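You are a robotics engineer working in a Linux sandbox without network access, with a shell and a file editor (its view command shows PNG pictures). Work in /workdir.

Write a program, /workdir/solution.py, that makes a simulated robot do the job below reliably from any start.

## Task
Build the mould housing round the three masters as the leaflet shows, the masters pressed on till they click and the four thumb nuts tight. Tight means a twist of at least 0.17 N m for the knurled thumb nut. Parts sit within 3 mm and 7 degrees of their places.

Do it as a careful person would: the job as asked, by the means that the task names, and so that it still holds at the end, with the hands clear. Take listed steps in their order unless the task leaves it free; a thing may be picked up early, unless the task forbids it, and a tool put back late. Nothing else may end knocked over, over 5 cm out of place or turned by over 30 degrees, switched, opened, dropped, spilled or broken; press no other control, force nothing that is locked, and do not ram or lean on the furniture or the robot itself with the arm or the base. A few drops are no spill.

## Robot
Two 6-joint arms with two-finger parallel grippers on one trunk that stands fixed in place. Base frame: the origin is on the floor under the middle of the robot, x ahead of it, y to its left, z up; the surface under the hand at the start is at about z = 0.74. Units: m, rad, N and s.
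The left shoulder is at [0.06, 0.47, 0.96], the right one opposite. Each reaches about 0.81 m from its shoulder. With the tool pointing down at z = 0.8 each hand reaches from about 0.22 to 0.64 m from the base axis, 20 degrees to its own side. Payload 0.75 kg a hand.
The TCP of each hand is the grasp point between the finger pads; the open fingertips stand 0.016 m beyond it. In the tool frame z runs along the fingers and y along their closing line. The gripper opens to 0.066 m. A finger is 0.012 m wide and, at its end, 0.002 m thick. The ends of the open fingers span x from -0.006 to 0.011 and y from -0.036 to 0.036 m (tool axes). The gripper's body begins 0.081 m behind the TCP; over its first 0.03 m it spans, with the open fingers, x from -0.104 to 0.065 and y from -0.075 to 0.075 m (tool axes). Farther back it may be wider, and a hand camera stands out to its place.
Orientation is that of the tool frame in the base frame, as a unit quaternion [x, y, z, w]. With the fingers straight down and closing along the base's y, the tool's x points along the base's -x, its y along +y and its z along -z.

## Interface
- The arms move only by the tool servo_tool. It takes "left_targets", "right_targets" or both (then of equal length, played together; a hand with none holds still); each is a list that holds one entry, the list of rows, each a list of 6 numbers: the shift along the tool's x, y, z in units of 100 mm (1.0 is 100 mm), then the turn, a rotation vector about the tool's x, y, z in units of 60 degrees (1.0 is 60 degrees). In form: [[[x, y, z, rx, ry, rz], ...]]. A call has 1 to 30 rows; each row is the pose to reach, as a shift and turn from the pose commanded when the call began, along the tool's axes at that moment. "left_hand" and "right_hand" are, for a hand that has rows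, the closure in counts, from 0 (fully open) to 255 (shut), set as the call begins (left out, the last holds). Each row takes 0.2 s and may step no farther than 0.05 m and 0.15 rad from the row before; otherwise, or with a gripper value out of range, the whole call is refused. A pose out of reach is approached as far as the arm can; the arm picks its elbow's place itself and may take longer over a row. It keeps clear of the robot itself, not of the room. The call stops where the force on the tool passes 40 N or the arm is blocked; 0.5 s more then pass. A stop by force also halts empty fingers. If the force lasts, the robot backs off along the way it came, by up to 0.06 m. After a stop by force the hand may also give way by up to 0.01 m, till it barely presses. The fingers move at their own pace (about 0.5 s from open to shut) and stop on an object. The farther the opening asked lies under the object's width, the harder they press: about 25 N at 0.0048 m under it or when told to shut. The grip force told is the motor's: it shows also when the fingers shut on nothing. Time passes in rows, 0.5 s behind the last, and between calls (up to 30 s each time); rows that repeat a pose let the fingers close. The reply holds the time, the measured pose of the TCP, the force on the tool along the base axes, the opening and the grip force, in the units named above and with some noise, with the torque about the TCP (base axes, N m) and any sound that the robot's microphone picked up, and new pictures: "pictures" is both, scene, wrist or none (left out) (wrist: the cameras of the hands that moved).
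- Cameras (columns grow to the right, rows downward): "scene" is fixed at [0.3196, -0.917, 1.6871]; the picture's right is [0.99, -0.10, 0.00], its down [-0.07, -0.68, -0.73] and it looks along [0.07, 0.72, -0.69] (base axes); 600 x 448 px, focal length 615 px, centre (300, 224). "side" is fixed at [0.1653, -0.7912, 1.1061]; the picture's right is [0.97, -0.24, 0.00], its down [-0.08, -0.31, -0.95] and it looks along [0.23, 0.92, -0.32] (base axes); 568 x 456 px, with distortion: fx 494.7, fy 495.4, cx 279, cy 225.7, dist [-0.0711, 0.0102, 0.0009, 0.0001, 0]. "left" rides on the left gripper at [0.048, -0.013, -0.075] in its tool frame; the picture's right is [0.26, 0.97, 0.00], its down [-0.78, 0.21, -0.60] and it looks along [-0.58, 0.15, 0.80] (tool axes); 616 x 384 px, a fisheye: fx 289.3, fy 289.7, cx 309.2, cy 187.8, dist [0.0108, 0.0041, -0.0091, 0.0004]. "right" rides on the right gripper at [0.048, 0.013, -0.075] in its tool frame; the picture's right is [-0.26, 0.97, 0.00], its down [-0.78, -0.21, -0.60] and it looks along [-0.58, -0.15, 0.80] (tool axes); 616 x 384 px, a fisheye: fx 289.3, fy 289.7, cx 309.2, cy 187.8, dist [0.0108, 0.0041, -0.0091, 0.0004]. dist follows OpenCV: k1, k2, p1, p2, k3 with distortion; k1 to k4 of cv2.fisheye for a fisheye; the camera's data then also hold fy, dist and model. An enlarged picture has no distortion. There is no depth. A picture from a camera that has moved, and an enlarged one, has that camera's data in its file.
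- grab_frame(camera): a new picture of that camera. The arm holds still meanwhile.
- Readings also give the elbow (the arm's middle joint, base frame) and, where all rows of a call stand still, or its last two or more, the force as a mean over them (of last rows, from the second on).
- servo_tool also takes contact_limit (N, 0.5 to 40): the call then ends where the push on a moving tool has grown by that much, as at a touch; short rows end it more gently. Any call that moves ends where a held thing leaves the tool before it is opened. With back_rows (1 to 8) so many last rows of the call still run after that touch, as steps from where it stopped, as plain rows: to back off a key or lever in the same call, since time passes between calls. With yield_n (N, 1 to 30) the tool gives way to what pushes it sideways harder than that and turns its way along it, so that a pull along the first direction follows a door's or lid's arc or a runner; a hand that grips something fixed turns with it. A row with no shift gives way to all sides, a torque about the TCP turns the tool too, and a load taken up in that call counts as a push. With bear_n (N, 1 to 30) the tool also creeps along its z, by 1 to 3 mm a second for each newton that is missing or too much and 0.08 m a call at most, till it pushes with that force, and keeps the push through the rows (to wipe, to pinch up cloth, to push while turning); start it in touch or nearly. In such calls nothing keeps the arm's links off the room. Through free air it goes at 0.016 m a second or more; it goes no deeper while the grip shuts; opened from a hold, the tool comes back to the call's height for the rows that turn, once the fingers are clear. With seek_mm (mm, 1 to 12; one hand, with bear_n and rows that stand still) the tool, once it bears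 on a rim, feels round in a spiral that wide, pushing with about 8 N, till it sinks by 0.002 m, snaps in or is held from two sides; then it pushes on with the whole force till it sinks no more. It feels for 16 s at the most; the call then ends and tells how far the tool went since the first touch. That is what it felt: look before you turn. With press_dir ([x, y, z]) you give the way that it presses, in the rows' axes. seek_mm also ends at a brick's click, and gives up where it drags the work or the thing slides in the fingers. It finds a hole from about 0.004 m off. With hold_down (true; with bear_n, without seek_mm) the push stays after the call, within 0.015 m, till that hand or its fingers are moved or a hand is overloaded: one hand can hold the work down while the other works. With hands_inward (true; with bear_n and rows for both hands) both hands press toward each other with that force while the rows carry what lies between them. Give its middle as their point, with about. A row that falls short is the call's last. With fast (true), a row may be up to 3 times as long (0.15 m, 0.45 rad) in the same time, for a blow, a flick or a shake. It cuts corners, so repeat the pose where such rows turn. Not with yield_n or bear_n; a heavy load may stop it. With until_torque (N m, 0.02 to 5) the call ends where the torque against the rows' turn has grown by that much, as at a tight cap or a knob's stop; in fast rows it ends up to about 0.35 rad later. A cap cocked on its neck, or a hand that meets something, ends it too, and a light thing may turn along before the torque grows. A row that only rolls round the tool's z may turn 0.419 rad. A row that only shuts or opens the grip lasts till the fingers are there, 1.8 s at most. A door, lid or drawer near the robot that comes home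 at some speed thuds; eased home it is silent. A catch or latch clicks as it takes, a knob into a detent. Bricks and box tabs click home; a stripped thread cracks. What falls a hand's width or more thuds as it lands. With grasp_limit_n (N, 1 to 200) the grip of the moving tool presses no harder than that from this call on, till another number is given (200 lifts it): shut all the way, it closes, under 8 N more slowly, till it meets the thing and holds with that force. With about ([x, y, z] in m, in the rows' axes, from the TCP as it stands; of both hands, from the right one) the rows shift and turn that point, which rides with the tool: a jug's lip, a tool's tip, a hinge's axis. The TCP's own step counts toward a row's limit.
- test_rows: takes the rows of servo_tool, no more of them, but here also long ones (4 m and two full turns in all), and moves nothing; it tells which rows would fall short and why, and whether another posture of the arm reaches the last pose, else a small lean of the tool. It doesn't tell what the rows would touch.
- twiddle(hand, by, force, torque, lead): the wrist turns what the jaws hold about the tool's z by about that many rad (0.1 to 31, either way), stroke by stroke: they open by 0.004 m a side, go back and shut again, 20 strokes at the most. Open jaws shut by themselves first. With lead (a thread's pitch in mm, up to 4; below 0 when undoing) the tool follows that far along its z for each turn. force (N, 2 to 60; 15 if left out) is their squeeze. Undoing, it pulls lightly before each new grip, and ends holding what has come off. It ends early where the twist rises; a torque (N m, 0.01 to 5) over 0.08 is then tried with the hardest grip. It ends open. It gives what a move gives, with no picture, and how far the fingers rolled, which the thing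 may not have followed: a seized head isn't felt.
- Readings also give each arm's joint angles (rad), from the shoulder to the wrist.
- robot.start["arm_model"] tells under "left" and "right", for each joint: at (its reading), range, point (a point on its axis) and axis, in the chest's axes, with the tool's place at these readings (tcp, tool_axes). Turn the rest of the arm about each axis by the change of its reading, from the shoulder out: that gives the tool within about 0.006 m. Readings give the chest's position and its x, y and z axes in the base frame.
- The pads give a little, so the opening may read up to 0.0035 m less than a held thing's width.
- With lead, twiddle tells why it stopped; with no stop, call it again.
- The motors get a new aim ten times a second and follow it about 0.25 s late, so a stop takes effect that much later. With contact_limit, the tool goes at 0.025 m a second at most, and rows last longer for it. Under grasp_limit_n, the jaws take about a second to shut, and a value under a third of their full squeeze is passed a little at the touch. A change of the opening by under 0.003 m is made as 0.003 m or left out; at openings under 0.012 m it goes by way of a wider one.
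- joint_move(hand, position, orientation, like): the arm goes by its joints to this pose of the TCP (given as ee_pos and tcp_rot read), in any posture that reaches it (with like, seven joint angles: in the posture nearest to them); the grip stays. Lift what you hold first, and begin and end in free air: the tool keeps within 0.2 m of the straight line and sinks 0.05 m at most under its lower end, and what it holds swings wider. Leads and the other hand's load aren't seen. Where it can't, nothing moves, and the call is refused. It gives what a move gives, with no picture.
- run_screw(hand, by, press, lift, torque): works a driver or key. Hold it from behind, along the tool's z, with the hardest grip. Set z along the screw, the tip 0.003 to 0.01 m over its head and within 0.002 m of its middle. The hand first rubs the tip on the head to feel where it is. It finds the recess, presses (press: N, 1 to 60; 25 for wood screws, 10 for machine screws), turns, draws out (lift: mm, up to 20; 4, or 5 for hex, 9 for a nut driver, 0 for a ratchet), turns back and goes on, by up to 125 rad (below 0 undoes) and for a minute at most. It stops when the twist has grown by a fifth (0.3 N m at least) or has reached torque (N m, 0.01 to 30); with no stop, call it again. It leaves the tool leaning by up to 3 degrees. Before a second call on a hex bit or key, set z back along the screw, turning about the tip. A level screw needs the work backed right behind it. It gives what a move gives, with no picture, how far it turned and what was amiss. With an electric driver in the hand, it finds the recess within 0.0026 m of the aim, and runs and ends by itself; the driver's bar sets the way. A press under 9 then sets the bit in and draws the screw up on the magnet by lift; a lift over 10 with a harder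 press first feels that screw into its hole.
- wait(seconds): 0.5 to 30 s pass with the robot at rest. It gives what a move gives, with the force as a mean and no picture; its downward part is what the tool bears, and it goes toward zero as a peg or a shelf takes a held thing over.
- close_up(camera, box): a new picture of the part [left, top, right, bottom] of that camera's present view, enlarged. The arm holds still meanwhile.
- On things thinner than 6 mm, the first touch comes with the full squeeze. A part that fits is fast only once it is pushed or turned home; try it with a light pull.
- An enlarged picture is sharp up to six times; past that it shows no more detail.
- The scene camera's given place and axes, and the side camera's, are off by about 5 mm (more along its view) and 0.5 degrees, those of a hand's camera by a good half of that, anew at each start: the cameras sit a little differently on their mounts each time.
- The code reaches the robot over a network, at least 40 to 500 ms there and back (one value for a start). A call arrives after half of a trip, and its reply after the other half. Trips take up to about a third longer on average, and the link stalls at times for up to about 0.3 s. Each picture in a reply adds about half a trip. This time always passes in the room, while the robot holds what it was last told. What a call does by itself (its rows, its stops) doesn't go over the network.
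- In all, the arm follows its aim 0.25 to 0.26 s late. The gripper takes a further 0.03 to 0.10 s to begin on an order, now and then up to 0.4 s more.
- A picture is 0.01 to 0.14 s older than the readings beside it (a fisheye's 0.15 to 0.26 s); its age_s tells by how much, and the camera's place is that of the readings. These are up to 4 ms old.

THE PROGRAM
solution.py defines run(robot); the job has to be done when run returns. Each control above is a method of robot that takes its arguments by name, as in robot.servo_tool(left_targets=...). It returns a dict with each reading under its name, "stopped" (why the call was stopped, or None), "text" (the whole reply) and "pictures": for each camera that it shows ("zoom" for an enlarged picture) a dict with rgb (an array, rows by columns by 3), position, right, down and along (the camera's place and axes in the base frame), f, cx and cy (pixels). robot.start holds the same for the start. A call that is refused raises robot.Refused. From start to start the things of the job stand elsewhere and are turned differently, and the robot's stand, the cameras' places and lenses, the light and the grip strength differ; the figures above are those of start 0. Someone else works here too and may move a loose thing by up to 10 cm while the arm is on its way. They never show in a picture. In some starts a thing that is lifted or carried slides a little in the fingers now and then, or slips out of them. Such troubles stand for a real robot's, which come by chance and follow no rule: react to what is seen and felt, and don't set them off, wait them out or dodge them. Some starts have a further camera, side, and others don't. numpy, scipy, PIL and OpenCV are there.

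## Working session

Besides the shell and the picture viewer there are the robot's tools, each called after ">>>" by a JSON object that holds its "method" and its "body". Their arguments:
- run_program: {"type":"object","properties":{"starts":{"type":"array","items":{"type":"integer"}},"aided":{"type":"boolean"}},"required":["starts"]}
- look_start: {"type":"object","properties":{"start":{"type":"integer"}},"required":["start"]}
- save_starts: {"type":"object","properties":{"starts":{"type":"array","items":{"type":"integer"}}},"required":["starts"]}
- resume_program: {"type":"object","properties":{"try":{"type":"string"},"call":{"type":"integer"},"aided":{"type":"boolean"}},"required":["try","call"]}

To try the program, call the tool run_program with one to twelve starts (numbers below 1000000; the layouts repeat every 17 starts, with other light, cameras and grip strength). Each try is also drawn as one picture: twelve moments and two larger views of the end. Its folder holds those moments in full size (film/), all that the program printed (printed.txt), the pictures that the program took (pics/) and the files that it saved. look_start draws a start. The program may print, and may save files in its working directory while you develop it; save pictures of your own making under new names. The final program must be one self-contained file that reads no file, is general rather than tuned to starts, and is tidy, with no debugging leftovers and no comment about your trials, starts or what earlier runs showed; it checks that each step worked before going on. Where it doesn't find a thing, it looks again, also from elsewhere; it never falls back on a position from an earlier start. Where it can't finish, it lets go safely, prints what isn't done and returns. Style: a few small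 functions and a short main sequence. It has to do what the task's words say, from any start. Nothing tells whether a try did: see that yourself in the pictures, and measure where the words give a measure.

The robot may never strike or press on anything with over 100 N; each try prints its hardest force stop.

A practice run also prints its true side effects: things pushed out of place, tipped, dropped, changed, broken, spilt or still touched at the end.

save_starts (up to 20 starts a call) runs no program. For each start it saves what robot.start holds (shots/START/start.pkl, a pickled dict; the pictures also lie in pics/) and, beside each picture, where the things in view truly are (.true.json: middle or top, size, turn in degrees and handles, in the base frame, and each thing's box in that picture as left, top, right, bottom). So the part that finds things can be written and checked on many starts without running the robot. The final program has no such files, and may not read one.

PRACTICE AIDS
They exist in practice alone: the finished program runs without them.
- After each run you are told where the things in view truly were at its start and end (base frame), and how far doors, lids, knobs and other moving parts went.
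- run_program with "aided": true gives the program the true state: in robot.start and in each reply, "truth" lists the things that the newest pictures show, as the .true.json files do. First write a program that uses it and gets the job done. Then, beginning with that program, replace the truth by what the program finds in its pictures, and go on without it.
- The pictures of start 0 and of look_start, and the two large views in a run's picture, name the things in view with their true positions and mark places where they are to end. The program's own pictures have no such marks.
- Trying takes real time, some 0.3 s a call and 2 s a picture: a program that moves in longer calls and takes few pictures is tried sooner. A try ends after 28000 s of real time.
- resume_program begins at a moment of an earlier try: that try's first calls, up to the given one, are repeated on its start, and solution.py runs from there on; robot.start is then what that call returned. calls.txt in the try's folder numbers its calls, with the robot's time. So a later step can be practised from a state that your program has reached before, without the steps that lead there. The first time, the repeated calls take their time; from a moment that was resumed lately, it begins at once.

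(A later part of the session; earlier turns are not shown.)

>>> {"method": "run_program", "body": {"starts": [103,104,105,106,107,108,109,110,111,112,113,114]}}

```text
start 103: the program ran to its end; ended at 2361 s after 1776 calls; force stops 0; side effects: none; picture: runs/038_start103/film.png
truly, at the start (base frame, m): slotted corner post middle [0.357, 0.334, 0.775], turned -176.0 degrees; slotted corner post middle [0.384, 0.172, 0.775], turned 95.0 degrees; slotted corner post middle [0.287, 0.195, 0.775], turned -82.0 degrees; slotted corner post middle [0.325, 0.279, 0.775], turned 40.0 degrees; long acrylic wall middle [0.55, -0.185, 0.773], turned -90.0 degrees; long acrylic wall middle [0.495, -0.185, 0.773], turned -90.0 degrees; short acrylic wall middle [0.44, -0.185, 0.773], turned -90.0 degrees; short acrylic wall middle [0.385, -0.185, 0.773], turned -90.0 degrees; black clamp frame middle [0.51, 0.27, 0.766], turned -90.0 degrees; orange egg master middle [0.37, 0.024, 0.763], turned 86.0 degrees; purple crystal master middle [0.375, 0.07, 0.762], turned 11.0 degrees; red cone master middle [0.335, 0.08, 0.769], turned -90.0 degrees; knurled thumb nut middle [0.408, -0.102, 0.757], turned 157.0 degrees; knurled thumb nut middle [0.314, -0.087, 0.757], turned 47.0 degrees; knurled thumb nut middle [0.293, -0.291, 0.757], turned -63.0 degrees; knurled thumb nut middle [0.392, -0.314, 0.746], turned 167.0 degrees
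truly, at the end (base frame, m): slotted corner post middle [0.511, -0.04, 0.784], turned 179.0 degrees; slotted corner post middle [0.424, 0.111, 0.784], turned 89.0 degrees; slotted corner post middle [0.421, -0.038, 0.784], turned -92.0 degrees; slotted corner post middle [0.514, 0.11, 0.784], turned -91.0 degrees; long acrylic wall middle [0.423, 0.037, 0.785], turned -91.0 degrees; long acrylic wall middle [0.513, 0.034, 0.785], turned -91.0 degrees; short acrylic wall middle [0.469, 0.11, 0.785], turned 179.0 degrees; short acrylic wall middle [0.466, -0.039, 0.785], turned 179.0 degrees; black clamp frame middle [0.468, 0.035, 0.811], turned -91.0 degrees; orange egg master middle [0.468, 0.076, 0.78], turned -61.0 degrees; purple crystal master middle [0.467, 0.036, 0.781], turned -91.0 degrees; red cone master middle [0.467, -0.004, 0.781], turned -53.0 degrees; knurled thumb nut middle [0.423, 0.111, 0.82], turned -24.0 degrees; knurled thumb nut middle [0.513, 0.11, 0.82], turned 29.0 degrees; knurled thumb nut middle [0.512, -0.04, 0.82], turned 177.0 degrees; knurled thumb nut middle [0.422, -0.039, 0.82], turned -65.0 degrees
Mishap: the post does not go in

start 104: the program ran to its end; ended at 2092 s after 1567 calls; force stops 0; side effects: none; picture: runs/038_start104/film.png
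truly, at the start (base frame, m): slotted corner post middle [0.349, 0.282, 0.775], turned -162.0 degrees; slotted corner post middle [0.433, 0.38, 0.775], turned 40.0 degrees; slotted corner post middle [0.353, 0.373, 0.775], turned 99.0 degrees; slotted corner post middle [0.473, 0.277, 0.775], turned -123.0 degrees; long acrylic wall middle [0.6, -0.085, 0.773], turned -90.0 degrees; long acrylic wall middle [0.545, -0.085, 0.773], turned -90.0 degrees; short acrylic wall middle [0.49, -0.085, 0.773], turned -90.0 degrees; short acrylic wall middle [0.435, -0.085, 0.773], turned -90.0 degrees; black clamp frame middle [0.56, 0.37, 0.766], turned -90.0 degrees; orange egg master middle [0.406, 0.103, 0.762], turned -168.0 degrees; purple crystal master middle [0.385, 0.24, 0.769], turned -90.0 degrees; red cone master middle [0.412, 0.154, 0.759], turned 145.0 degrees; knurled thumb nut middle [0.634, 0.153, 0.757], turned 147.0 degrees; knurled thumb nut middle [0.327, -0.051, 0.751], turned -61.0 degrees; knurled thumb nut middle [0.457, -0.188, 0.757], turned -139.0 degrees; knurled thumb nut middle [0.571, -0.184, 0.757], turned -155.0 degrees
truly, at the end (base frame, m): slotted corner post middle [0.561, 0.212, 0.784], turned -2.0 degrees; slotted corner post middle [0.467, 0.064, 0.784], turned 179.0 degrees; slotted corner post middle [0.558, 0.062, 0.784], turned -1.0 degrees; slotted corner post middle [0.471, 0.214, 0.784], turned 89.0 degrees; long acrylic wall middle [0.47, 0.139, 0.785], turned -91.0 degrees; long acrylic wall middle [0.559, 0.136, 0.785], turned 89.0 degrees; short acrylic wall middle [0.513, 0.063, 0.785], turned 178.0 degrees; short acrylic wall middle [0.516, 0.213, 0.785], turned -1.0 degrees; black clamp frame middle [0.512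, 0.137, 0.811], turned -91.0 degrees; orange egg master middle [0.515, 0.179, 0.78], turned -156.0 degrees; purple crystal master middle [0.514, 0.139, 0.781], turned -31.0 degrees; red cone master middle [0.513, 0.099, 0.781], turned 98.0 degrees; knurled thumb nut middle [0.557, 0.063, 0.82], turned -85.0 degrees; knurled thumb nut middle [0.56, 0.213, 0.82], turned -24.0 degrees; knurled thumb nut middle [0.467, 0.065, 0.82], turned -121.0 degrees; knurled thumb nut middle [0.47, 0.215, 0.82], turned 143.0 degrees

start 105: the program ran to its end; ended at 2249 s after 1486 calls; force stops 0; side effects: none; picture: runs/038_start105/film.png
truly, at the start (base frame, m): slotted corner post middle [0.535, 0.431, 0.752], turned -7.0 degrees; slotted corner post middle [0.403, 0.249, 0.775], turned -35.0 degrees; slotted corner post middle [0.438, 0.421, 0.752], turned -166.0 degrees; slotted corner post middle [0.301, -0.02, 0.752], turned -173.0 degrees; long acrylic wall middle [0.6, -0.185, 0.773], turned -90.0 degrees; long acrylic wall middle [0.545, -0.185, 0.773], turned -90.0 degrees; short acrylic wall middle [0.49, -0.185, 0.773], turned -90.0 degrees; short acrylic wall middle [0.435, -0.185, 0.773], turned -90.0 degrees; black clamp frame middle [0.56, 0.27, 0.766], turned -90.0 degrees; orange egg master middle [0.385, 0.02, 0.768], turned -90.0 degrees; purple crystal master middle [0.403, 0.095, 0.762], turned -105.0 degrees; red cone master middle [0.426, -0.035, 0.759], turned -97.0 degrees; knurled thumb nut middle [0.623, -0.083, 0.757], turned -76.0 degrees; knurled thumb nut middle [0.347, -0.17, 0.757], turned -142.0 degrees; knurled thumb nut middle [0.394, -0.289, 0.757], turned -1.0 degrees; knurled thumb nut middle [0.459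, -0.281, 0.757], turned 32.0 degrees
truly, at the end (base frame, m): slotted corner post middle [0.469, -0.036, 0.784], turned 88.0 degrees; slotted corner post middle [0.559, -0.037, 0.784], turned -1.0 degrees; slotted corner post middle [0.561, 0.113, 0.784], turned -90.0 degrees; slotted corner post middle [0.471, 0.114, 0.784], turned 180.0 degrees; long acrylic wall middle [0.471, 0.039, 0.785], turned -91.0 degrees; long acrylic wall middle [0.561, 0.038, 0.785], turned 89.0 degrees; short acrylic wall middle [0.515, -0.036, 0.785], turned 179.0 degrees; short acrylic wall middle [0.516, 0.113, 0.785], turned 179.0 degrees; black clamp frame middle [0.514, 0.038, 0.811], turned -90.0 degrees; orange egg master middle [0.515, 0.079, 0.78], turned -91.0 degrees; purple crystal master middle [0.515, 0.039, 0.781], turned 149.0 degrees; red cone master middle [0.515, -0.001, 0.781], turned 166.0 degrees; knurled thumb nut middle [0.471, 0.114, 0.82], turned 58.0 degrees; knurled thumb nut middle [0.561, 0.114, 0.82], turned -154.0 degrees; knurled thumb nut middle [0.56, -0.036, 0.82], turned -88.0 degrees; knurled thumb nut middle [0.47, -0.036, 0.82], turned -64.0 degrees
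Mishap: the crystal is not where it was

start 106: the program ran to its end; ended at 2357 s after 1552 calls; force stops 0; side effects: none; picture: runs/038_start106/film.png
truly, at the start (base frame, m): slotted corner post middle [0.402, 0.297, 0.775], turned 162.0 degrees; slotted corner post middle [0.401, 0.466, 0.752], turned -58.0 degrees; slotted corner post middle [0.628, 0.333, 0.752], turned -20.0 degrees; slotted corner post middle [0.58, 0.033, 0.775], turned -32.0 degrees; long acrylic wall middle [0.55, -0.135, 0.773], turned -90.0 degrees; long acrylic wall middle [0.495, -0.135, 0.773], turned -90.0 degrees; short acrylic wall middle [0.44, -0.135, 0.773], turned -90.0 degrees; short acrylic wall middle [0.385, -0.135, 0.773], turned -90.0 degrees; black clamp frame middle [0.51, 0.32, 0.766], turned -90.0 degrees; orange egg master middle [0.331, 0.038, 0.762], turned 150.0 degrees; purple crystal master middle [0.335, 0.19, 0.769], turned -90.0 degrees; red cone master middle [0.348, 0.091, 0.759], turned 101.0 degrees; knurled thumb nut middle [0.287, -0.204, 0.757], turned 175.0 degrees; knurled thumb nut middle [0.303, -0.075, 0.757], turned -11.0 degrees; knurled thumb nut middle [0.358, -0.301, 0.746], turned -40.0 degrees; knurled thumb nut middle [0.493, -0.261, 0.752], turned -180.0 degrees
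truly, at the end (base frame, m): slotted corner post middle [0.51, 0.015, 0.784], turned -90.0 degrees; slotted corner post middle [0.42, 0.015, 0.784], turned -91.0 degrees; slotted corner post middle [0.421, 0.165, 0.784], turned 180.0 degrees; slotted corner post middle [0.512, 0.164, 0.784], turned -90.0 degrees; long acrylic wall middle [0.421, 0.09, 0.785], turned -90.0 degrees; long acrylic wall middle [0.511, 0.09, 0.785], turned 89.0 degrees; short acrylic wall middle [0.465, 0.015, 0.785], turned -180.0 degrees; short acrylic wall middle [0.467, 0.164, 0.785], turned 0.0 degrees; black clamp frame middle [0.465, 0.088, 0.811], turned -90.0 degrees; orange egg master middle [0.466, 0.13, 0.78], turned -171.0 degrees; purple crystal master middle [0.466, 0.09, 0.781], turned 90.0 degrees; red cone master middle [0.466, 0.05, 0.781], turned 131.0 degrees; knurled thumb nut middle [0.511, 0.165, 0.82], turned -176.0 degrees; knurled thumb nut middle [0.511, 0.015, 0.82], turned 128.0 degrees; knurled thumb nut middle [0.421, 0.015, 0.82], turned -163.0 degrees; knurled thumb nut middle [0.421, 0.165, 0.82], turned -142.0 degrees
Mishap: the nut has turned in the fingers

start 107: the program ran to its end; ended at 1726 s after 1438 calls; force stops 0; side effects: none; picture: runs/038_start107/film.png
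truly, at the start (base frame, m): slotted corner post middle [0.367, 0.268, 0.775], turned 154.0 degrees; slotted corner post middle [0.292, 0.23, 0.775], turned 177.0 degrees; slotted corner post middle [0.311, 0.42, 0.752], turned -179.0 degrees; slotted corner post middle [0.304, 0.182, 0.775], turned -175.0 degrees; long acrylic wall middle [0.55, -0.185, 0.773], turned -90.0 degrees; long acrylic wall middle [0.495, -0.185, 0.773], turned -90.0 degrees; short acrylic wall middle [0.44, -0.185, 0.773], turned -90.0 degrees; short acrylic wall middle [0.385, -0.185, 0.773], turned -90.0 degrees; black clamp frame middle [0.51, 0.27, 0.766], turned -90.0 degrees; orange egg master middle [0.335, 0.02, 0.768], turned -90.0 degrees; purple crystal master middle [0.371, 0.138, 0.762], turned -35.0 degrees; red cone master middle [0.335, 0.08, 0.769], turned -90.0 degrees; knurled thumb nut middle [0.315, -0.022, 0.757], turned -150.0 degrees; knurled thumb nut middle [0.275, 0.06, 0.749], turned 131.0 degrees; knurled thumb nut middle [0.416, -0.287, 0.757], turned -134.0 degrees; knurled thumb nut middle [0.293, -0.321, 0.752], turned 179.0 degrees
truly, at the end (base frame, m): slotted corner post middle [0.424, -0.039, 0.784], turned 0.0 degrees; slotted corner post middle [0.513, 0.113, 0.784], turned 90.0 degrees; slotted corner post middle [0.423, 0.112, 0.784], turned -180.0 degrees; slotted corner post middle [0.514, -0.037, 0.784], turned 92.0 degrees; long acrylic wall middle [0.424, 0.037, 0.785], turned -90.0 degrees; long acrylic wall middle [0.514, 0.039, 0.785], turned -90.0 degrees; short acrylic wall middle [0.468, 0.112, 0.785], turned -179.0 degrees; short acrylic wall middle [0.468, -0.039, 0.785], turned -179.0 degrees; black clamp frame middle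 [0.466, 0.036, 0.811], turned -90.0 degrees; orange egg master middle [0.468, 0.077, 0.78], turned -108.0 degrees; purple crystal master middle [0.468, 0.037, 0.781], turned 150.0 degrees; red cone master middle [0.468, -0.003, 0.781], turned -56.0 degrees; knurled thumb nut middle [0.512, 0.112, 0.82], turned 169.0 degrees; knurled thumb nut middle [0.424, -0.038, 0.82], turned -55.0 degrees; knurled thumb nut middle [0.513, -0.038, 0.82], turned 82.0 degrees; knurled thumb nut middle [0.422, 0.112, 0.82], turned -166.0 degrees

start 108: the program ran to its end; ended at 2074 s after 1465 calls; force stops 0; side effects: none; picture: runs/038_start108/film.png
truly, at the start (base frame, m): slotted corner post middle [0.303, 0.218, 0.775], turned 106.0 degrees; slotted corner post middle [0.306, 0.123, 0.775], turned 128.0 degrees; slotted corner post middle [0.63, 0.208, 0.752], turned 84.0 degrees; slotted corner post middle [0.291, 0.358, 0.775], turned 57.0 degrees; long acrylic wall middle [0.55, -0.185, 0.773], turned -90.0 degrees; long acrylic wall middle [0.495, -0.185, 0.773], turned -90.0 degrees; short acrylic wall middle [0.44, -0.185, 0.773], turned -90.0 degrees; short acrylic wall middle [0.385, -0.185, 0.773], turned -90.0 degrees; black clamp frame middle [0.51, 0.27, 0.766], turned -90.0 degrees; orange egg master middle [0.335, 0.02, 0.768], turned -90.0 degrees; purple crystal master middle [0.367, -0.053, 0.762], turned 56.0 degrees; red cone master middle [0.335, 0.08, 0.769], turned -90.0 degrees; knurled thumb nut middle [0.408, 0.222, 0.757], turned 136.0 degrees; knurled thumb nut middle [0.315, -0.188, 0.757], turned -8.0 degrees; knurled thumb nut middle [0.328, -0.344, 0.746], turned -24.0 degrees; knurled thumb nut middle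 [0.402, -0.276, 0.757], turned -37.0 degrees
truly, at the end (base frame, m): slotted corner post middle [0.429, -0.032, 0.784], turned -88.0 degrees; slotted corner post middle [0.52, -0.03, 0.784], turned -179.0 degrees; slotted corner post middle [0.426, 0.116, 0.784], turned -88.0 degrees; slotted corner post middle [0.516, 0.12, 0.784], turned -88.0 degrees; long acrylic wall middle [0.428, 0.042, 0.785], turned -89.0 degrees; long acrylic wall middle [0.519, 0.045, 0.785], turned -88.0 degrees; short acrylic wall middle [0.471, 0.117, 0.785], turned -178.0 degrees; short acrylic wall middle [0.475, -0.03, 0.785], turned -178.0 degrees; black clamp frame middle [0.472, 0.043, 0.811], turned -89.0 degrees; orange egg master middle [0.471, 0.083, 0.78], turned -155.0 degrees; purple crystal master middle [0.472, 0.043, 0.781], turned -150.0 degrees; red cone master middle [0.474, 0.004, 0.781], turned 7.0 degrees; knurled thumb nut middle [0.515, 0.12, 0.82], turned 177.0 degrees; knurled thumb nut middle [0.52, -0.03, 0.82], turned 85.0 degrees; knurled thumb nut middle [0.43, -0.033, 0.82], turned 81.0 degrees; knurled thumb nut middle [0.425, 0.117, 0.82], turned 132.0 degrees

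start 109: the program ran to its end; ended at 1973 s after 1451 calls; force stops 0; side effects: none; picture: runs/038_start109/film.png
truly, at the start (base frame, m): slotted corner post middle [0.35, 0.307, 0.775], turned -128.0 degrees; slotted corner post middle [0.425, 0.189, 0.775], turned -69.0 degrees; slotted corner post middle [0.408, 0.375, 0.775], turned 46.0 degrees; slotted corner post middle [0.288, 0.277, 0.775], turned 122.0 degrees; long acrylic wall middle [0.55, -0.185, 0.773], turned -90.0 degrees; long acrylic wall middle [0.495, -0.185, 0.773], turned -90.0 degrees; short acrylic wall middle [0.44, -0.185, 0.773], turned -90.0 degrees; short acrylic wall middle [0.385, -0.185, 0.773], turned -90.0 degrees; black clamp frame middle [0.51, 0.27, 0.766], turned -90.0 degrees; orange egg master middle [0.366, -0.047, 0.762], turned 96.0 degrees; purple crystal master middle [0.335, 0.14, 0.769], turned -90.0 degrees; red cone master middle [0.332, 0.064, 0.759], turned 34.0 degrees; knurled thumb nut middle [0.346, -0.135, 0.757], turned -144.0 degrees; knurled thumb nut middle [0.309, 0.199, 0.757], turned -159.0 degrees; knurled thumb nut middle [0.426, -0.258, 0.757], turned -173.0 degrees; knurled thumb nut middle [0.497, -0.311, 0.749], turned -92.0 degrees
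truly, at the end (base frame, m): slotted corner post middle [0.429, -0.035, 0.784], turned 0.0 degrees; slotted corner post middle [0.427, 0.115, 0.784], turned -90.0 degrees; slotted corner post middle [0.519, -0.034, 0.784], turned -89.0 degrees; slotted corner post middle [0.517, 0.116, 0.784], turned 1.0 degrees; long acrylic wall middle [0.429, 0.041, 0.785], turned -89.0 degrees; long acrylic wall middle [0.518, 0.04, 0.785], turned -89.0 degrees; short acrylic wall middle [0.474, -0.034, 0.785], turned -180.0 degrees; short acrylic wall middle [0.473, 0.115, 0.785], turned -180.0 degrees; black clamp frame middle [0.473, 0.04, 0.811], turned -89.0 degrees; orange egg master middle [0.473, 0.081, 0.78], turned 147.0 degrees; purple crystal master middle [0.473, 0.041, 0.781], turned 150.0 degrees; red cone master middle [0.473, 0.001, 0.781], turned 44.0 degrees; knurled thumb nut middle [0.429, -0.034, 0.82], turned -97.0 degrees; knurled thumb nut middle [0.517, 0.116, 0.82], turned 26.0 degrees; knurled thumb nut middle [0.519, -0.034, 0.82], turned 102.0 degrees; knurled thumb nut middle [0.427, 0.116, 0.82], turned -6.0 degrees
Mishap: the crystal is not where it was
Mishap: the left arm was stopped on its way

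start 110: the program ran to its end; ended at 2026 s after 1643 calls; force stops 0; side effects: none; picture: runs/038_start110/film.png
truly, at the start (base frame, m): slotted corner post middle [0.637, 0.194, 0.752], turned -94.0 degrees; slotted corner post middle [0.294, 0.094, 0.775], turned -17.0 degrees; slotted corner post middle [0.311, 0.04, 0.775], turned 80.0 degrees; slotted corner post middle [0.336, 0.364, 0.775], turned 101.0 degrees; long acrylic wall middle [0.55, -0.185, 0.773], turned -90.0 degrees; long acrylic wall middle [0.495, -0.185, 0.773], turned -90.0 degrees; short acrylic wall middle [0.44, -0.185, 0.773], turned -90.0 degrees; short acrylic wall middle [0.385, -0.185, 0.773], turned -90.0 degrees; black clamp frame middle [0.51, 0.27, 0.766], turned -90.0 degrees; orange egg master middle [0.366, 0.006, 0.762], turned 113.0 degrees; purple crystal master middle [0.354, 0.125, 0.762], turned 62.0 degrees; red cone master middle [0.362, 0.074, 0.759], turned 85.0 degrees; knurled thumb nut middle [0.598, 0.12, 0.752], turned 98.0 degrees; knurled thumb nut middle [0.385, -0.096, 0.757], turned -150.0 degrees; knurled thumb nut middle [0.461, -0.31, 0.749], turned 8.0 degrees; knurled thumb nut middle [0.344, -0.342, 0.746], turned -92.0 degrees
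truly, at the end (base frame, m): slotted corner post middle [0.425, 0.115, 0.784], turned -2.0 degrees; slotted corner post middle [0.427, -0.035, 0.784], turned 2.0 degrees; slotted corner post middle [0.518, -0.033, 0.784], turned 2.0 degrees; slotted corner post middle [0.515, 0.116, 0.784], turned -89.0 degrees; long acrylic wall middle [0.426, 0.04, 0.785], turned -89.0 degrees; long acrylic wall middle [0.517, 0.041, 0.785], turned -89.0 degrees; short acrylic wall middle [0.472, -0.034, 0.785], turned -179.0 degrees; short acrylic wall middle [0.47, 0.115, 0.785], turned -179.0 degrees; black clamp frame middle [0.47, 0.039, 0.811], turned -89.0 degrees; orange egg master middle [0.47, 0.081, 0.78], turned -32.0 degrees; purple crystal master middle [0.471, 0.041, 0.781], turned 150.0 degrees; red cone master middle [0.472, 0.001, 0.781], turned 107.0 degrees; knurled thumb nut middle [0.425, 0.115, 0.82], turned -30.0 degrees; knurled thumb nut middle [0.515, 0.116, 0.82], turned 86.0 degrees; knurled thumb nut middle [0.427, -0.035, 0.82], turned 111.0 degrees; knurled thumb nut middle [0.517, -0.033, 0.82], turned 56.0 degrees
Mishap: the long wall has turned in the fingers
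Mishap: no way is found to take the nut to its place

start 111: the program ran to its end; ended at 2065 s after 1536 calls; force stops 0; side effects: none; picture: runs/038_start111/film.png
truly, at the start (base frame, m): slotted corner post middle [0.407, 0.29, 0.775], turned -119.0 degrees; slotted corner post middle [0.321, -0.052, 0.775], turned -5.0 degrees; slotted corner post middle [0.345, 0.418, 0.752], turned 17.0 degrees; slotted corner post middle [0.442, 0.396, 0.764], turned -91.0 degrees; long acrylic wall middle [0.55, -0.185, 0.773], turned -90.0 degrees; long acrylic wall middle [0.495, -0.185, 0.773], turned -90.0 degrees; short acrylic wall middle [0.44, -0.185, 0.773], turned -90.0 degrees; short acrylic wall middle [0.385, -0.185, 0.773], turned -90.0 degrees; black clamp frame middle [0.51, 0.27, 0.766], turned -90.0 degrees; orange egg master middle [0.372, -0.053, 0.762], turned -58.0 degrees; purple crystal master middle [0.373, 0.11, 0.762], turned 171.0 degrees; red cone master middle [0.34, 0.063, 0.759], turned 161.0 degrees; knurled thumb nut middle [0.317, 0.197, 0.757], turned -25.0 degrees; knurled thumb nut middle [0.272, -0.134, 0.746], turned 119.0 degrees; knurled thumb nut middle [0.446, -0.31, 0.749], turned -3.0 degrees; knurled thumb nut middle [0.356, -0.345, 0.746], turned 52.0 degrees
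truly, at the end (base frame, m): slotted corner post middle [0.513, 0.12, 0.784], turned 0.0 degrees; slotted corner post middle [0.514, -0.03, 0.784], turned -1.0 degrees; slotted corner post middle [0.423, 0.119, 0.784], turned 1.0 degrees; slotted corner post middle [0.425, -0.031, 0.784], turned 90.0 degrees; long acrylic wall middle [0.425, 0.045, 0.785], turned -89.0 degrees; long acrylic wall middle [0.514, 0.045, 0.785], turned -90.0 degrees; short acrylic wall middle [0.47, -0.031, 0.785], turned -179.0 degrees; short acrylic wall middle [0.469, 0.119, 0.785], turned -179.0 degrees; black clamp frame middle [0.468, 0.043, 0.811], turned -90.0 degrees; orange egg master middle [0.469, 0.084, 0.78], turned 83.0 degrees; purple crystal master middle [0.469, 0.044, 0.781], turned -90.0 degrees; red cone master middle [0.469, 0.004, 0.781], turned -126.0 degrees; knurled thumb nut middle [0.513, 0.12, 0.82], turned 3.0 degrees; knurled thumb nut middle [0.425, -0.031, 0.82], turned -73.0 degrees; knurled thumb nut middle [0.423, 0.119, 0.82], turned -19.0 degrees; knurled thumb nut middle [0.515, -0.03, 0.82], turned -129.0 degrees
Mishap: the crystal is not seen in the hand
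Mishap: the post is not where it was

start 112: the program ran to its end; ended at 2902 s after 1652 calls; force stops 0; side effects: none; picture: runs/038_start112/film.png
truly, at the start (base frame, m): slotted corner post middle [0.429, 0.287, 0.775], turned 68.0 degrees; slotted corner post middle [0.365, 0.237, 0.764], turned 160.0 degrees; slotted corner post middle [0.429, 0.422, 0.775], turned 147.0 degrees; slotted corner post middle [0.463, 0.471, 0.752], turned -153.0 degrees; long acrylic wall middle [0.65, -0.135, 0.773], turned -90.0 degrees; long acrylic wall middle [0.595, -0.135, 0.773], turned -90.0 degrees; short acrylic wall middle [0.54, -0.135, 0.773], turned -90.0 degrees; short acrylic wall middle [0.485, -0.135, 0.773], turned -90.0 degrees; black clamp frame middle [0.61, 0.32, 0.766], turned -90.0 degrees; orange egg master middle [0.441, 0.027, 0.763], turned -76.0 degrees; purple crystal master middle [0.438, 0.085, 0.762], turned -78.0 degrees; red cone master middle [0.435, 0.13, 0.769], turned -90.0 degrees; knurled thumb nut middle [0.393, 0.001, 0.757], turned -31.0 degrees; knurled thumb nut middle [0.45, -0.098, 0.757], turned 81.0 degrees; knurled thumb nut middle [0.509, -0.295, 0.746], turned 7.0 degrees; knurled thumb nut middle [0.451, -0.222, 0.757], turned 158.0 degrees
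truly, at the end (base frame, m): slotted corner post middle [0.524, 0.016, 0.784], turned 178.0 degrees; slotted corner post middle [0.614, 0.014, 0.784], turned 89.0 degrees; slotted corner post middle [0.617, 0.165, 0.784], turned 88.0 degrees; slotted corner post middle [0.527, 0.166, 0.784], turned -90.0 degrees; long acrylic wall middle [0.526, 0.091, 0.785], turned 89.0 degrees; long acrylic wall middle [0.616, 0.089, 0.785], turned 89.0 degrees; short acrylic wall middle [0.57, 0.015, 0.785], turned 179.0 degrees; short acrylic wall middle [0.572, 0.165, 0.785], turned 180.0 degrees; black clamp frame middle [0.569, 0.09, 0.811], turned -91.0 degrees; orange egg master middle [0.571, 0.131, 0.78], turned -148.0 degrees; purple crystal master middle [0.57, 0.091, 0.781], turned -152.0 degrees; red cone master middle [0.57, 0.051, 0.781], turned 176.0 degrees; knurled thumb nut middle [0.614, 0.015, 0.82], turned -82.0 degrees; knurled thumb nut middle [0.617, 0.165, 0.82], turned -7.0 degrees; knurled thumb nut middle [0.527, 0.167, 0.82], turned -71.0 degrees; knurled thumb nut middle [0.524, 0.017, 0.82], turned 153.0 degrees
Mishap: the crystal is not where it was

start 113: the program ran to its end; ended at 2193 s after 1457 calls; force stops 0; side effects: none; picture: runs/038_start113/film.png
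truly, at the start (base frame, m): slotted corner post middle [0.325, 0.248, 0.775], turned 75.0 degrees; slotted corner post middle [0.384, 0.332, 0.775], turned 51.0 degrees; slotted corner post middle [0.493, 0.41, 0.752], turned -100.0 degrees; slotted corner post middle [0.422, 0.433, 0.752], turned -171.0 degrees; long acrylic wall middle [0.55, -0.185, 0.773], turned -90.0 degrees; long acrylic wall middle [0.495, -0.185, 0.773], turned -90.0 degrees; short acrylic wall middle [0.44, -0.185, 0.773], turned -90.0 degrees; short acrylic wall middle [0.385, -0.185, 0.773], turned -90.0 degrees; black clamp frame middle [0.51, 0.27, 0.766], turned -90.0 degrees; orange egg master middle [0.349, 0.02, 0.762], turned 151.0 degrees; purple crystal master middle [0.335, 0.14, 0.769], turned -90.0 degrees; red cone master middle [0.355, 0.051, 0.759], turned -124.0 degrees; knurled thumb nut middle [0.391, 0.171, 0.757], turned 41.0 degrees; knurled thumb nut middle [0.601, -0.25, 0.746], turned -10.0 degrees; knurled thumb nut middle [0.303, -0.213, 0.757], turned 1.0 degrees; knurled thumb nut middle [0.397, -0.253, 0.757], turned -65.0 degrees
truly, at the end (base frame, m): slotted corner post middle [0.515, -0.03, 0.784], turned 89.0 degrees; slotted corner post middle [0.517, 0.12, 0.784], turned 180.0 degrees; slotted corner post middle [0.426, 0.121, 0.784], turned -90.0 degrees; slotted corner post middle [0.425, -0.03, 0.784], turned -89.0 degrees; long acrylic wall middle [0.426, 0.046, 0.785], turned -91.0 degrees; long acrylic wall middle [0.516, 0.045, 0.785], turned -91.0 degrees; short acrylic wall middle [0.47, -0.029, 0.785], turned 179.0 degrees; short acrylic wall middle [0.472, 0.12, 0.785], turned 179.0 degrees; black clamp frame middle [0.47, 0.044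, 0.811], turned -90.0 degrees; orange egg master middle [0.471, 0.085, 0.78], turned -19.0 degrees; purple crystal master middle [0.471, 0.045, 0.781], turned -31.0 degrees; red cone master middle [0.471, 0.005, 0.781], turned -180.0 degrees; knurled thumb nut middle [0.516, 0.12, 0.82], turned 23.0 degrees; knurled thumb nut middle [0.426, 0.12, 0.82], turned -92.0 degrees; knurled thumb nut middle [0.516, -0.03, 0.82], turned -152.0 degrees; knurled thumb nut middle [0.426, -0.03, 0.82], turned -10.0 degrees
Mishap: the nut is not seen on its stud

start 114: the program ran to its end; ended at 2606 s after 1558 calls; force stops 0; side effects: none; picture: runs/038_start114/film.png
truly, at the start (base frame, m): slotted corner post middle [0.342, 0.355, 0.775], turned -112.0 degrees; slotted corner post middle [0.302, 0.266, 0.775], turned -163.0 degrees; slotted corner post middle [0.297, 0.329, 0.775], turned -15.0 degrees; slotted corner post middle [0.429, 0.446, 0.764], turned 114.0 degrees; long acrylic wall middle [0.55, -0.135, 0.773], turned -90.0 degrees; long acrylic wall middle [0.495, -0.135, 0.773], turned -90.0 degrees; short acrylic wall middle [0.44, -0.135, 0.773], turned -90.0 degrees; short acrylic wall middle [0.385, -0.135, 0.773], turned -90.0 degrees; black clamp frame middle [0.51, 0.32, 0.766], turned -90.0 degrees; orange egg master middle [0.36, -0.005, 0.762], turned 157.0 degrees; purple crystal master middle [0.335, 0.19, 0.769], turned -90.0 degrees; red cone master middle [0.381, 0.139, 0.759], turned 55.0 degrees; knurled thumb nut middle [0.582, 0.098, 0.757], turned 22.0 degrees; knurled thumb nut middle [0.277, -0.072, 0.751], turned -72.0 degrees; knurled thumb nut middle [0.478, -0.234, 0.757], turned -139.0 degrees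; knurled thumb nut middle [0.292, -0.14, 0.757], turned -5.0 degrees
truly, at the end (base frame, m): slotted corner post middle [0.426, 0.011, 0.784], turned 0.0 degrees; slotted corner post middle [0.517, 0.159, 0.784], turned 90.0 degrees; slotted corner post middle [0.515, 0.01, 0.784], turned 180.0 degrees; slotted corner post middle [0.427, 0.16, 0.784], turned 90.0 degrees; long acrylic wall middle [0.427, 0.085, 0.785], turned -91.0 degrees; long acrylic wall middle [0.517, 0.085, 0.785], turned -91.0 degrees; short acrylic wall middle [0.471, 0.011, 0.785], turned 180.0 degrees; short acrylic wall middle [0.473, 0.159, 0.785], turned 0.0 degrees; black clamp frame middle [0.47, 0.084, 0.811], turned -90.0 degrees; orange egg master middle [0.472, 0.125, 0.78], turned -155.0 degrees; purple crystal master middle [0.471, 0.085, 0.781], turned 30.0 degrees; red cone master middle [0.471, 0.045, 0.781], turned 110.0 degrees; knurled thumb nut middle [0.516, 0.01, 0.82], turned 174.0 degrees; knurled thumb nut middle [0.427, 0.16, 0.82], turned 43.0 degrees; knurled thumb nut middle [0.426, 0.01, 0.82], turned 108.0 degrees; knurled thumb nut middle [0.517, 0.16, 0.82], turned -105.0 degrees
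Mishap: the crystal is not where it was
Mishap: the long wall has turned in the fingers
```

```bash
cd /workdir; cmp solution.py runs/038_start103/solution.py && echo same; ls runs/038_start109 runs/038_start109/film; for d in runs/038_start*; do echo $d $(grep -c . $d/calls.txt) $(grep -v -E "^[0-9]+ [0-9.]+ s (servo_tool|close_up|grab_frame|joint_move)$" $d/calls.txt | cut -c1-120 | head -5); done; cat runs/038_start*/printed.txt | sort | uniq -c
```

```text
same
runs/038_start109:
calls.txt
film
film.png
pics
printed.txt
solution.py

runs/038_start109/film:
00_0s.png
01_54s.png
02_113s.png
03_207s.png
04_319s.png
05_507s.png
06_694s.png
07_900s.png
08_1110s.png
09_1370s.png
10_1687s.png
11_1973s.png
runs/038_start103 1776
runs/038_start104 1567
runs/038_start105 1486
runs/038_start106 1552
runs/038_start107 1438
runs/038_start108 1465
runs/038_start109 1451
runs/038_start110 1643
runs/038_start111 1536
runs/038_start112 1652
runs/038_start113 1457
runs/038_start114 1558
      1 Mishap: no way is found to take the nut to its place
      1 Mishap: the crystal is not seen in the hand
      4 Mishap: the crystal is not where it was
      1 Mishap: the left arm was stopped on its way
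      2 Mishap: the long wall has turned in the fingers
      1 Mishap: the nut has turned in the fingers
      1 Mishap: the nut is not seen on its stud
      1 Mishap: the post does not go in
      1 Mishap: the post is not where it was
```

View /workdir/runs/038_start109/film.png

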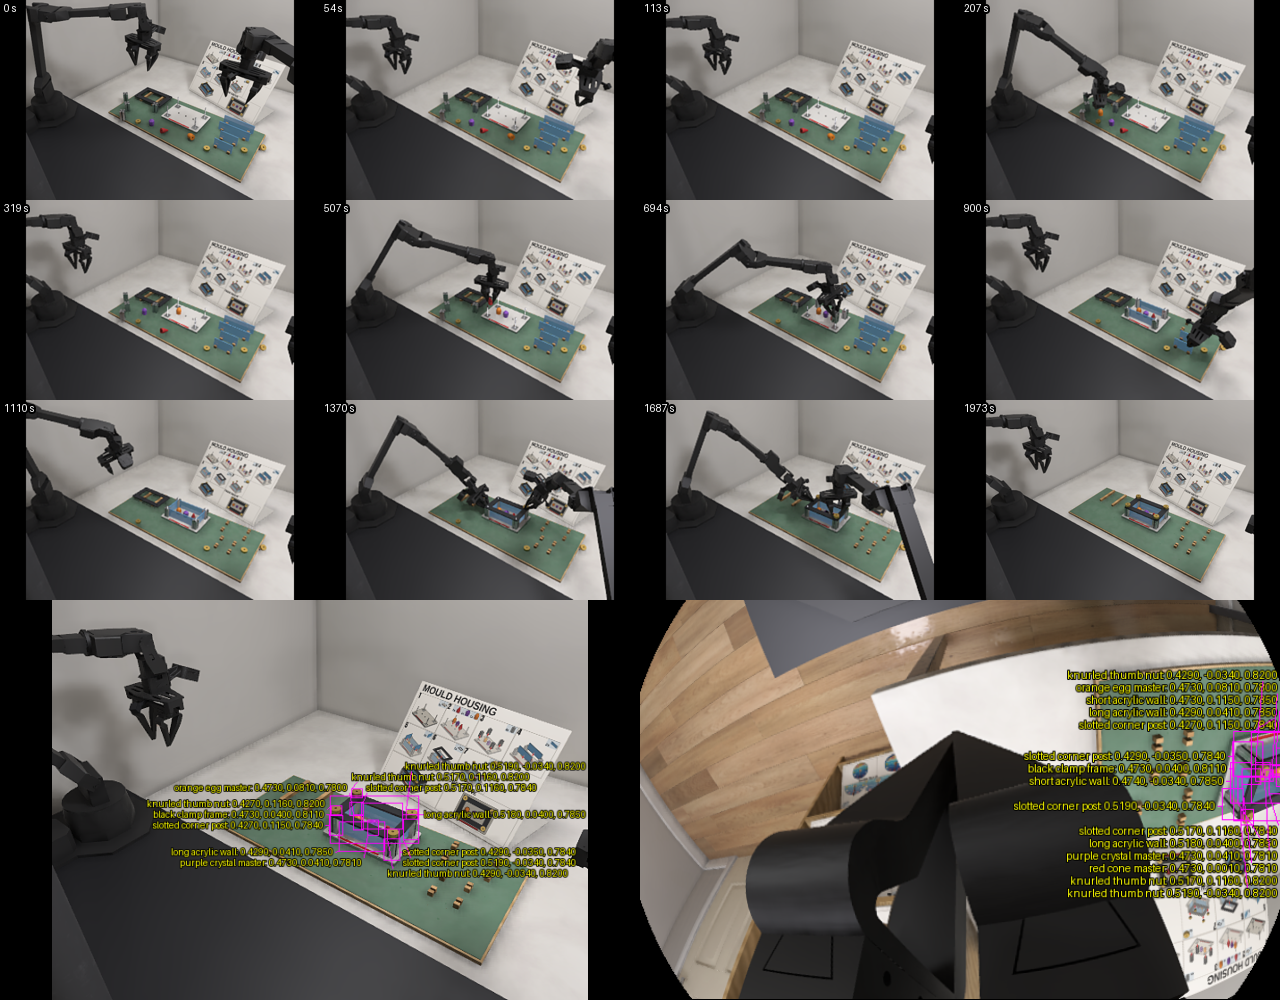

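```bash
cd /workdir; cat > dev/final_check.py <<'E'
import numpy as np, itertools
# order: 4 posts, 2 long, 2 short, frame, egg, crystal, cone, 4 nuts: x y z(mm) yaw
D={103:"511 -40 784 179;424 111 784 89;421 -38 784 -92;514 110 784 -91;423 37 785 -91;513 34 785 -91;469 110 785 179;466 -39 785 179;468 35 811 -91;468 76 780 0;467 36 781 -91;467 -4 781 0;423 111 820 0;513 110 820 0;512 -40 820 0;422 -39 820 0",
104:"561 212 784 -2;467 64 784 179;558 62 784 -1;471 214 784 89;470 139 785 -91;559 136 785 89;513 63 785 178;516 213 785 -1;512 137 811 -91;515 179 780 0;514 139 781 -31;513 99 781 0;557 63 820 0;560 213 820 0;467 65 820 0;470 215 820 0",
105:"469 -36 784 88;559 -37 784 -1;561 113 784 -90;471 114 784 180;471 39 785 -91;561 38 785 89;515 -36 785 179;516 113 785 179;514 38 811 -90;515 79 780 0;515 39 781 149;515 -1 781 0;471 114 820 0;561 114 820 0;560 -36 820 0;470 -36 820 0",
106:"510 15 784 -90;420 15 784 -91;421 165 784 180;512 164 784 -90;421 90 785 -90;511 90 785 89;465 15 785 -180;467 164 785 0;465 88 811 -90;466 130 780 0;466 90 781 90;466 50 781 0;511 165 820 0;511 15 820 0;421 15 820 0;421 165 820 0",
107:"424 -39 784 0;513 113 784 90;423 112 784 -180;514 -37 784 92;424 37 785 -90;514 39 785 -90;468 112 785 -179;468 -39 785 -179;466 36 811 -90;468 77 780 0;468 37 781 150;468 -3 781 0;512 112 820 0;424 -38 820 0;513 -38 820 0;422 112 820 0",
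108:"429 -32 784 -88;520 -30 784 -179;426 116 784 -88;516 120 784 -88;428 42 785 -89;519 45 785 -88;471 117 785 -178;475 -30 785 -178;472 43 811 -89;471 83 780 0;472 43 781 -150;474 4 781 0;515 120 820 0;520 -30 820 0;430 -33 820 0;425 117 820 0",
109:"429 -35 784 0;427 115 784 -90;519 -34 784 -89;517 116 784 1;429 41 785 -89;518 40 785 -89;474 -34 785 -180;473 115 785 -180;473 40 811 -89;473 81 780 0;473 41 781 150;473 1 781 0;429 -34 820 0;517 116 820 0;519 -34 820 0;427 116 820 0",
110:"425 115 784 -2;427 -35 784 2;518 -33 784 2;515 116 784 -89;426 40 785 -89;517 41 785 -89;472 -34 785 -179;470 115 785 -179;470 39 811 -89;470 81 780 0;471 41 781 150;472 1 781 0;425 115 820 0;515 116 820 0;427 -35 820 0;517 -33 820 0",
111:"513 120 784 0;514 -30 784 -1;423 119 784 1;425 -31 784 90;425 45 785 -89;514 45 785 -90;470 -31 785 -179;469 119 785 -179;468 43 811 -90;469 84 780 0;469 44 781 -90;469 4 781 0;513 120 820 0;425 -31 820 0;423 119 820 0;515 -30 820 0",
112:"524 16 784 178;614 14 784 89;617 165 784 88;527 166 784 -90;526 91 785 89;616 89 785 89;570 15 785 179;572 165 785 180;569 90 811 -91;571 131 780 0;570 91 781 -152;570 51 781 0;614 15 820 0;617 165 820 0;527 167 820 0;524 17 820 0",
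113:"515 -30 784 89;517 120 784 180;426 121 784 -90;425 -30 784 -89;426 46 785 -91;516 45 785 -91;470 -29 785 179;472 120 785 179;470 44 811 -90;471 85 780 0;471 45 781 -31;471 5 781 0;516 120 820 0;426 120 820 0;516 -30 820 0;426 -30 820 0",
114:"426 11 784 0;517 159 784 90;515 10 784 180;427 160 784 90;427 85 785 -91;517 85 785 -91;471 11 785 180;473 159 785 0;470 84 811 -90;472 125 780 0;471 85 781 30;471 45 781 0;516 10 820 0;427 160 820 0;426 10 820 0;517 160 820 0"}
C=[(x,y) for x in(-45,45) for y in(-75,75)]
P=[C]*4+[[(-45,0),(45,0)]]*2+[[(0,-75),(0,75)]]*2+[[(0,0)],[(0,40)],[(0,0)],[(0,-40)]]+[C]*4
per=[90]*4+[180]*5+[0,60,0,0,0,0,0]; y0=[0]*4+[90,90,0,0,90,0,30,0,0,0,0,0]
for s,t in D.items():
    A=np.array([r.split() for r in t.split(';')],float); c=A[9:,:2].mean(0); n=A[12:,:2]-c; m=np.sign(n)*(45,75)
    a=np.arctan2((m[:,0]*n[:,1]-m[:,1]*n[:,0]).sum(),(m*n).sum()); L=(A[:,:2]-c)@np.array([[np.cos(a),-np.sin(a)],[np.sin(a),np.cos(a)]])
    d=[np.linalg.norm(np.array(p)-l,axis=1).min() for p,l in zip(P,L)]
    r=[abs((A[k,3]-np.degrees(a)-y0[k]+per[k]/2)%per[k]-per[k]/2) for k in range(16) if per[k]]
    print(s,'worst offset %.1f mm (part %d), worst turn %.1f deg, plate turned %.1f'%(max(d),np.argmax(d),max(r),np.degrees(a)))
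E
python3 dev/final_check.py; python3 - <<'E'
import cv2,glob,numpy as np
ims=[]
for d in sorted(glob.glob('/workdir/runs/038_start*')):
    im=cv2.imread(sorted(glob.glob(d+'/film/11_*'))[0]); h,w=im.shape[:2]; im=cv2.resize(im[int(.25*h):int(.95*h),int(.25*w):],(480,340),interpolation=cv2.INTER_CUBIC); cv2.putText(im,d[-3:],(5,25),0,.8,(0,0,255),2); ims.append(im)
cv2.imwrite('/workdir/out/ends.jpg',np.vstack([np.hstack(ims[k:k+4]) for k in (0,4,8)]))
E
```

```text
103 worst offset 1.5 mm (part 5), worst turn 1.6 deg, plate turned -0.4
104 worst offset 2.6 mm (part 8), worst turn 0.8 deg, plate turned -1.2
105 worst offset 1.6 mm (part 8), worst turn 1.7 deg, plate turned -0.3
106 worst offset 2.2 mm (part 8), worst turn 1.0 deg, plate turned 0.0
107 worst offset 2.1 mm (part 8), worst turn 1.6 deg, plate turned 0.4
108 worst offset 1.8 mm (part 6), worst turn 1.9 deg, plate turned 1.9
109 worst offset 1.4 mm (part 5), worst turn 0.6 deg, plate turned 0.6
110 worst offset 2.1 mm (part 8), worst turn 2.8 deg, plate turned 0.8
111 worst offset 1.6 mm (part 8), worst turn 1.7 deg, plate turned 0.7
112 worst offset 1.7 mm (part 8), worst turn 1.2 deg, plate turned -1.2
113 worst offset 1.4 mm (part 6), worst turn 1.0 deg, plate turned 0.0
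114 worst offset 1.7 mm (part 8), worst turn 0.7 deg, plate turned -0.3
```

View /workdir/out/ends.jpg

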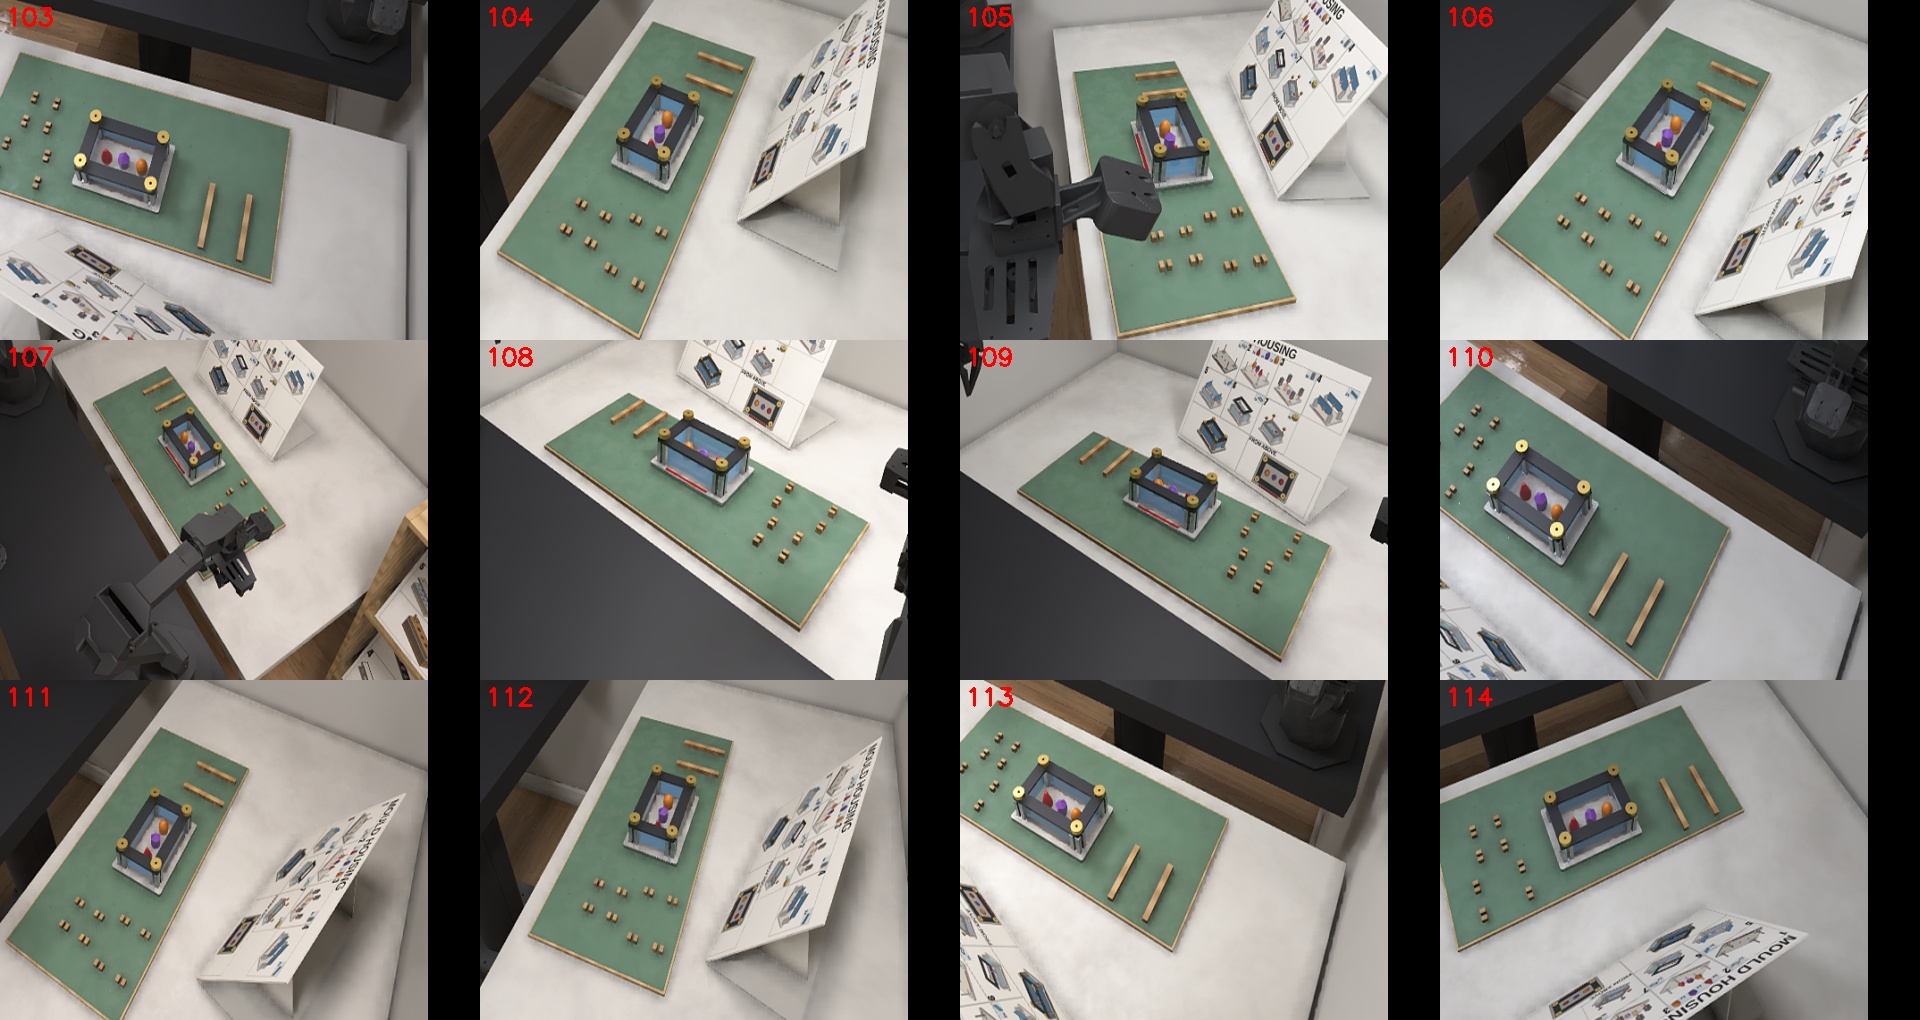

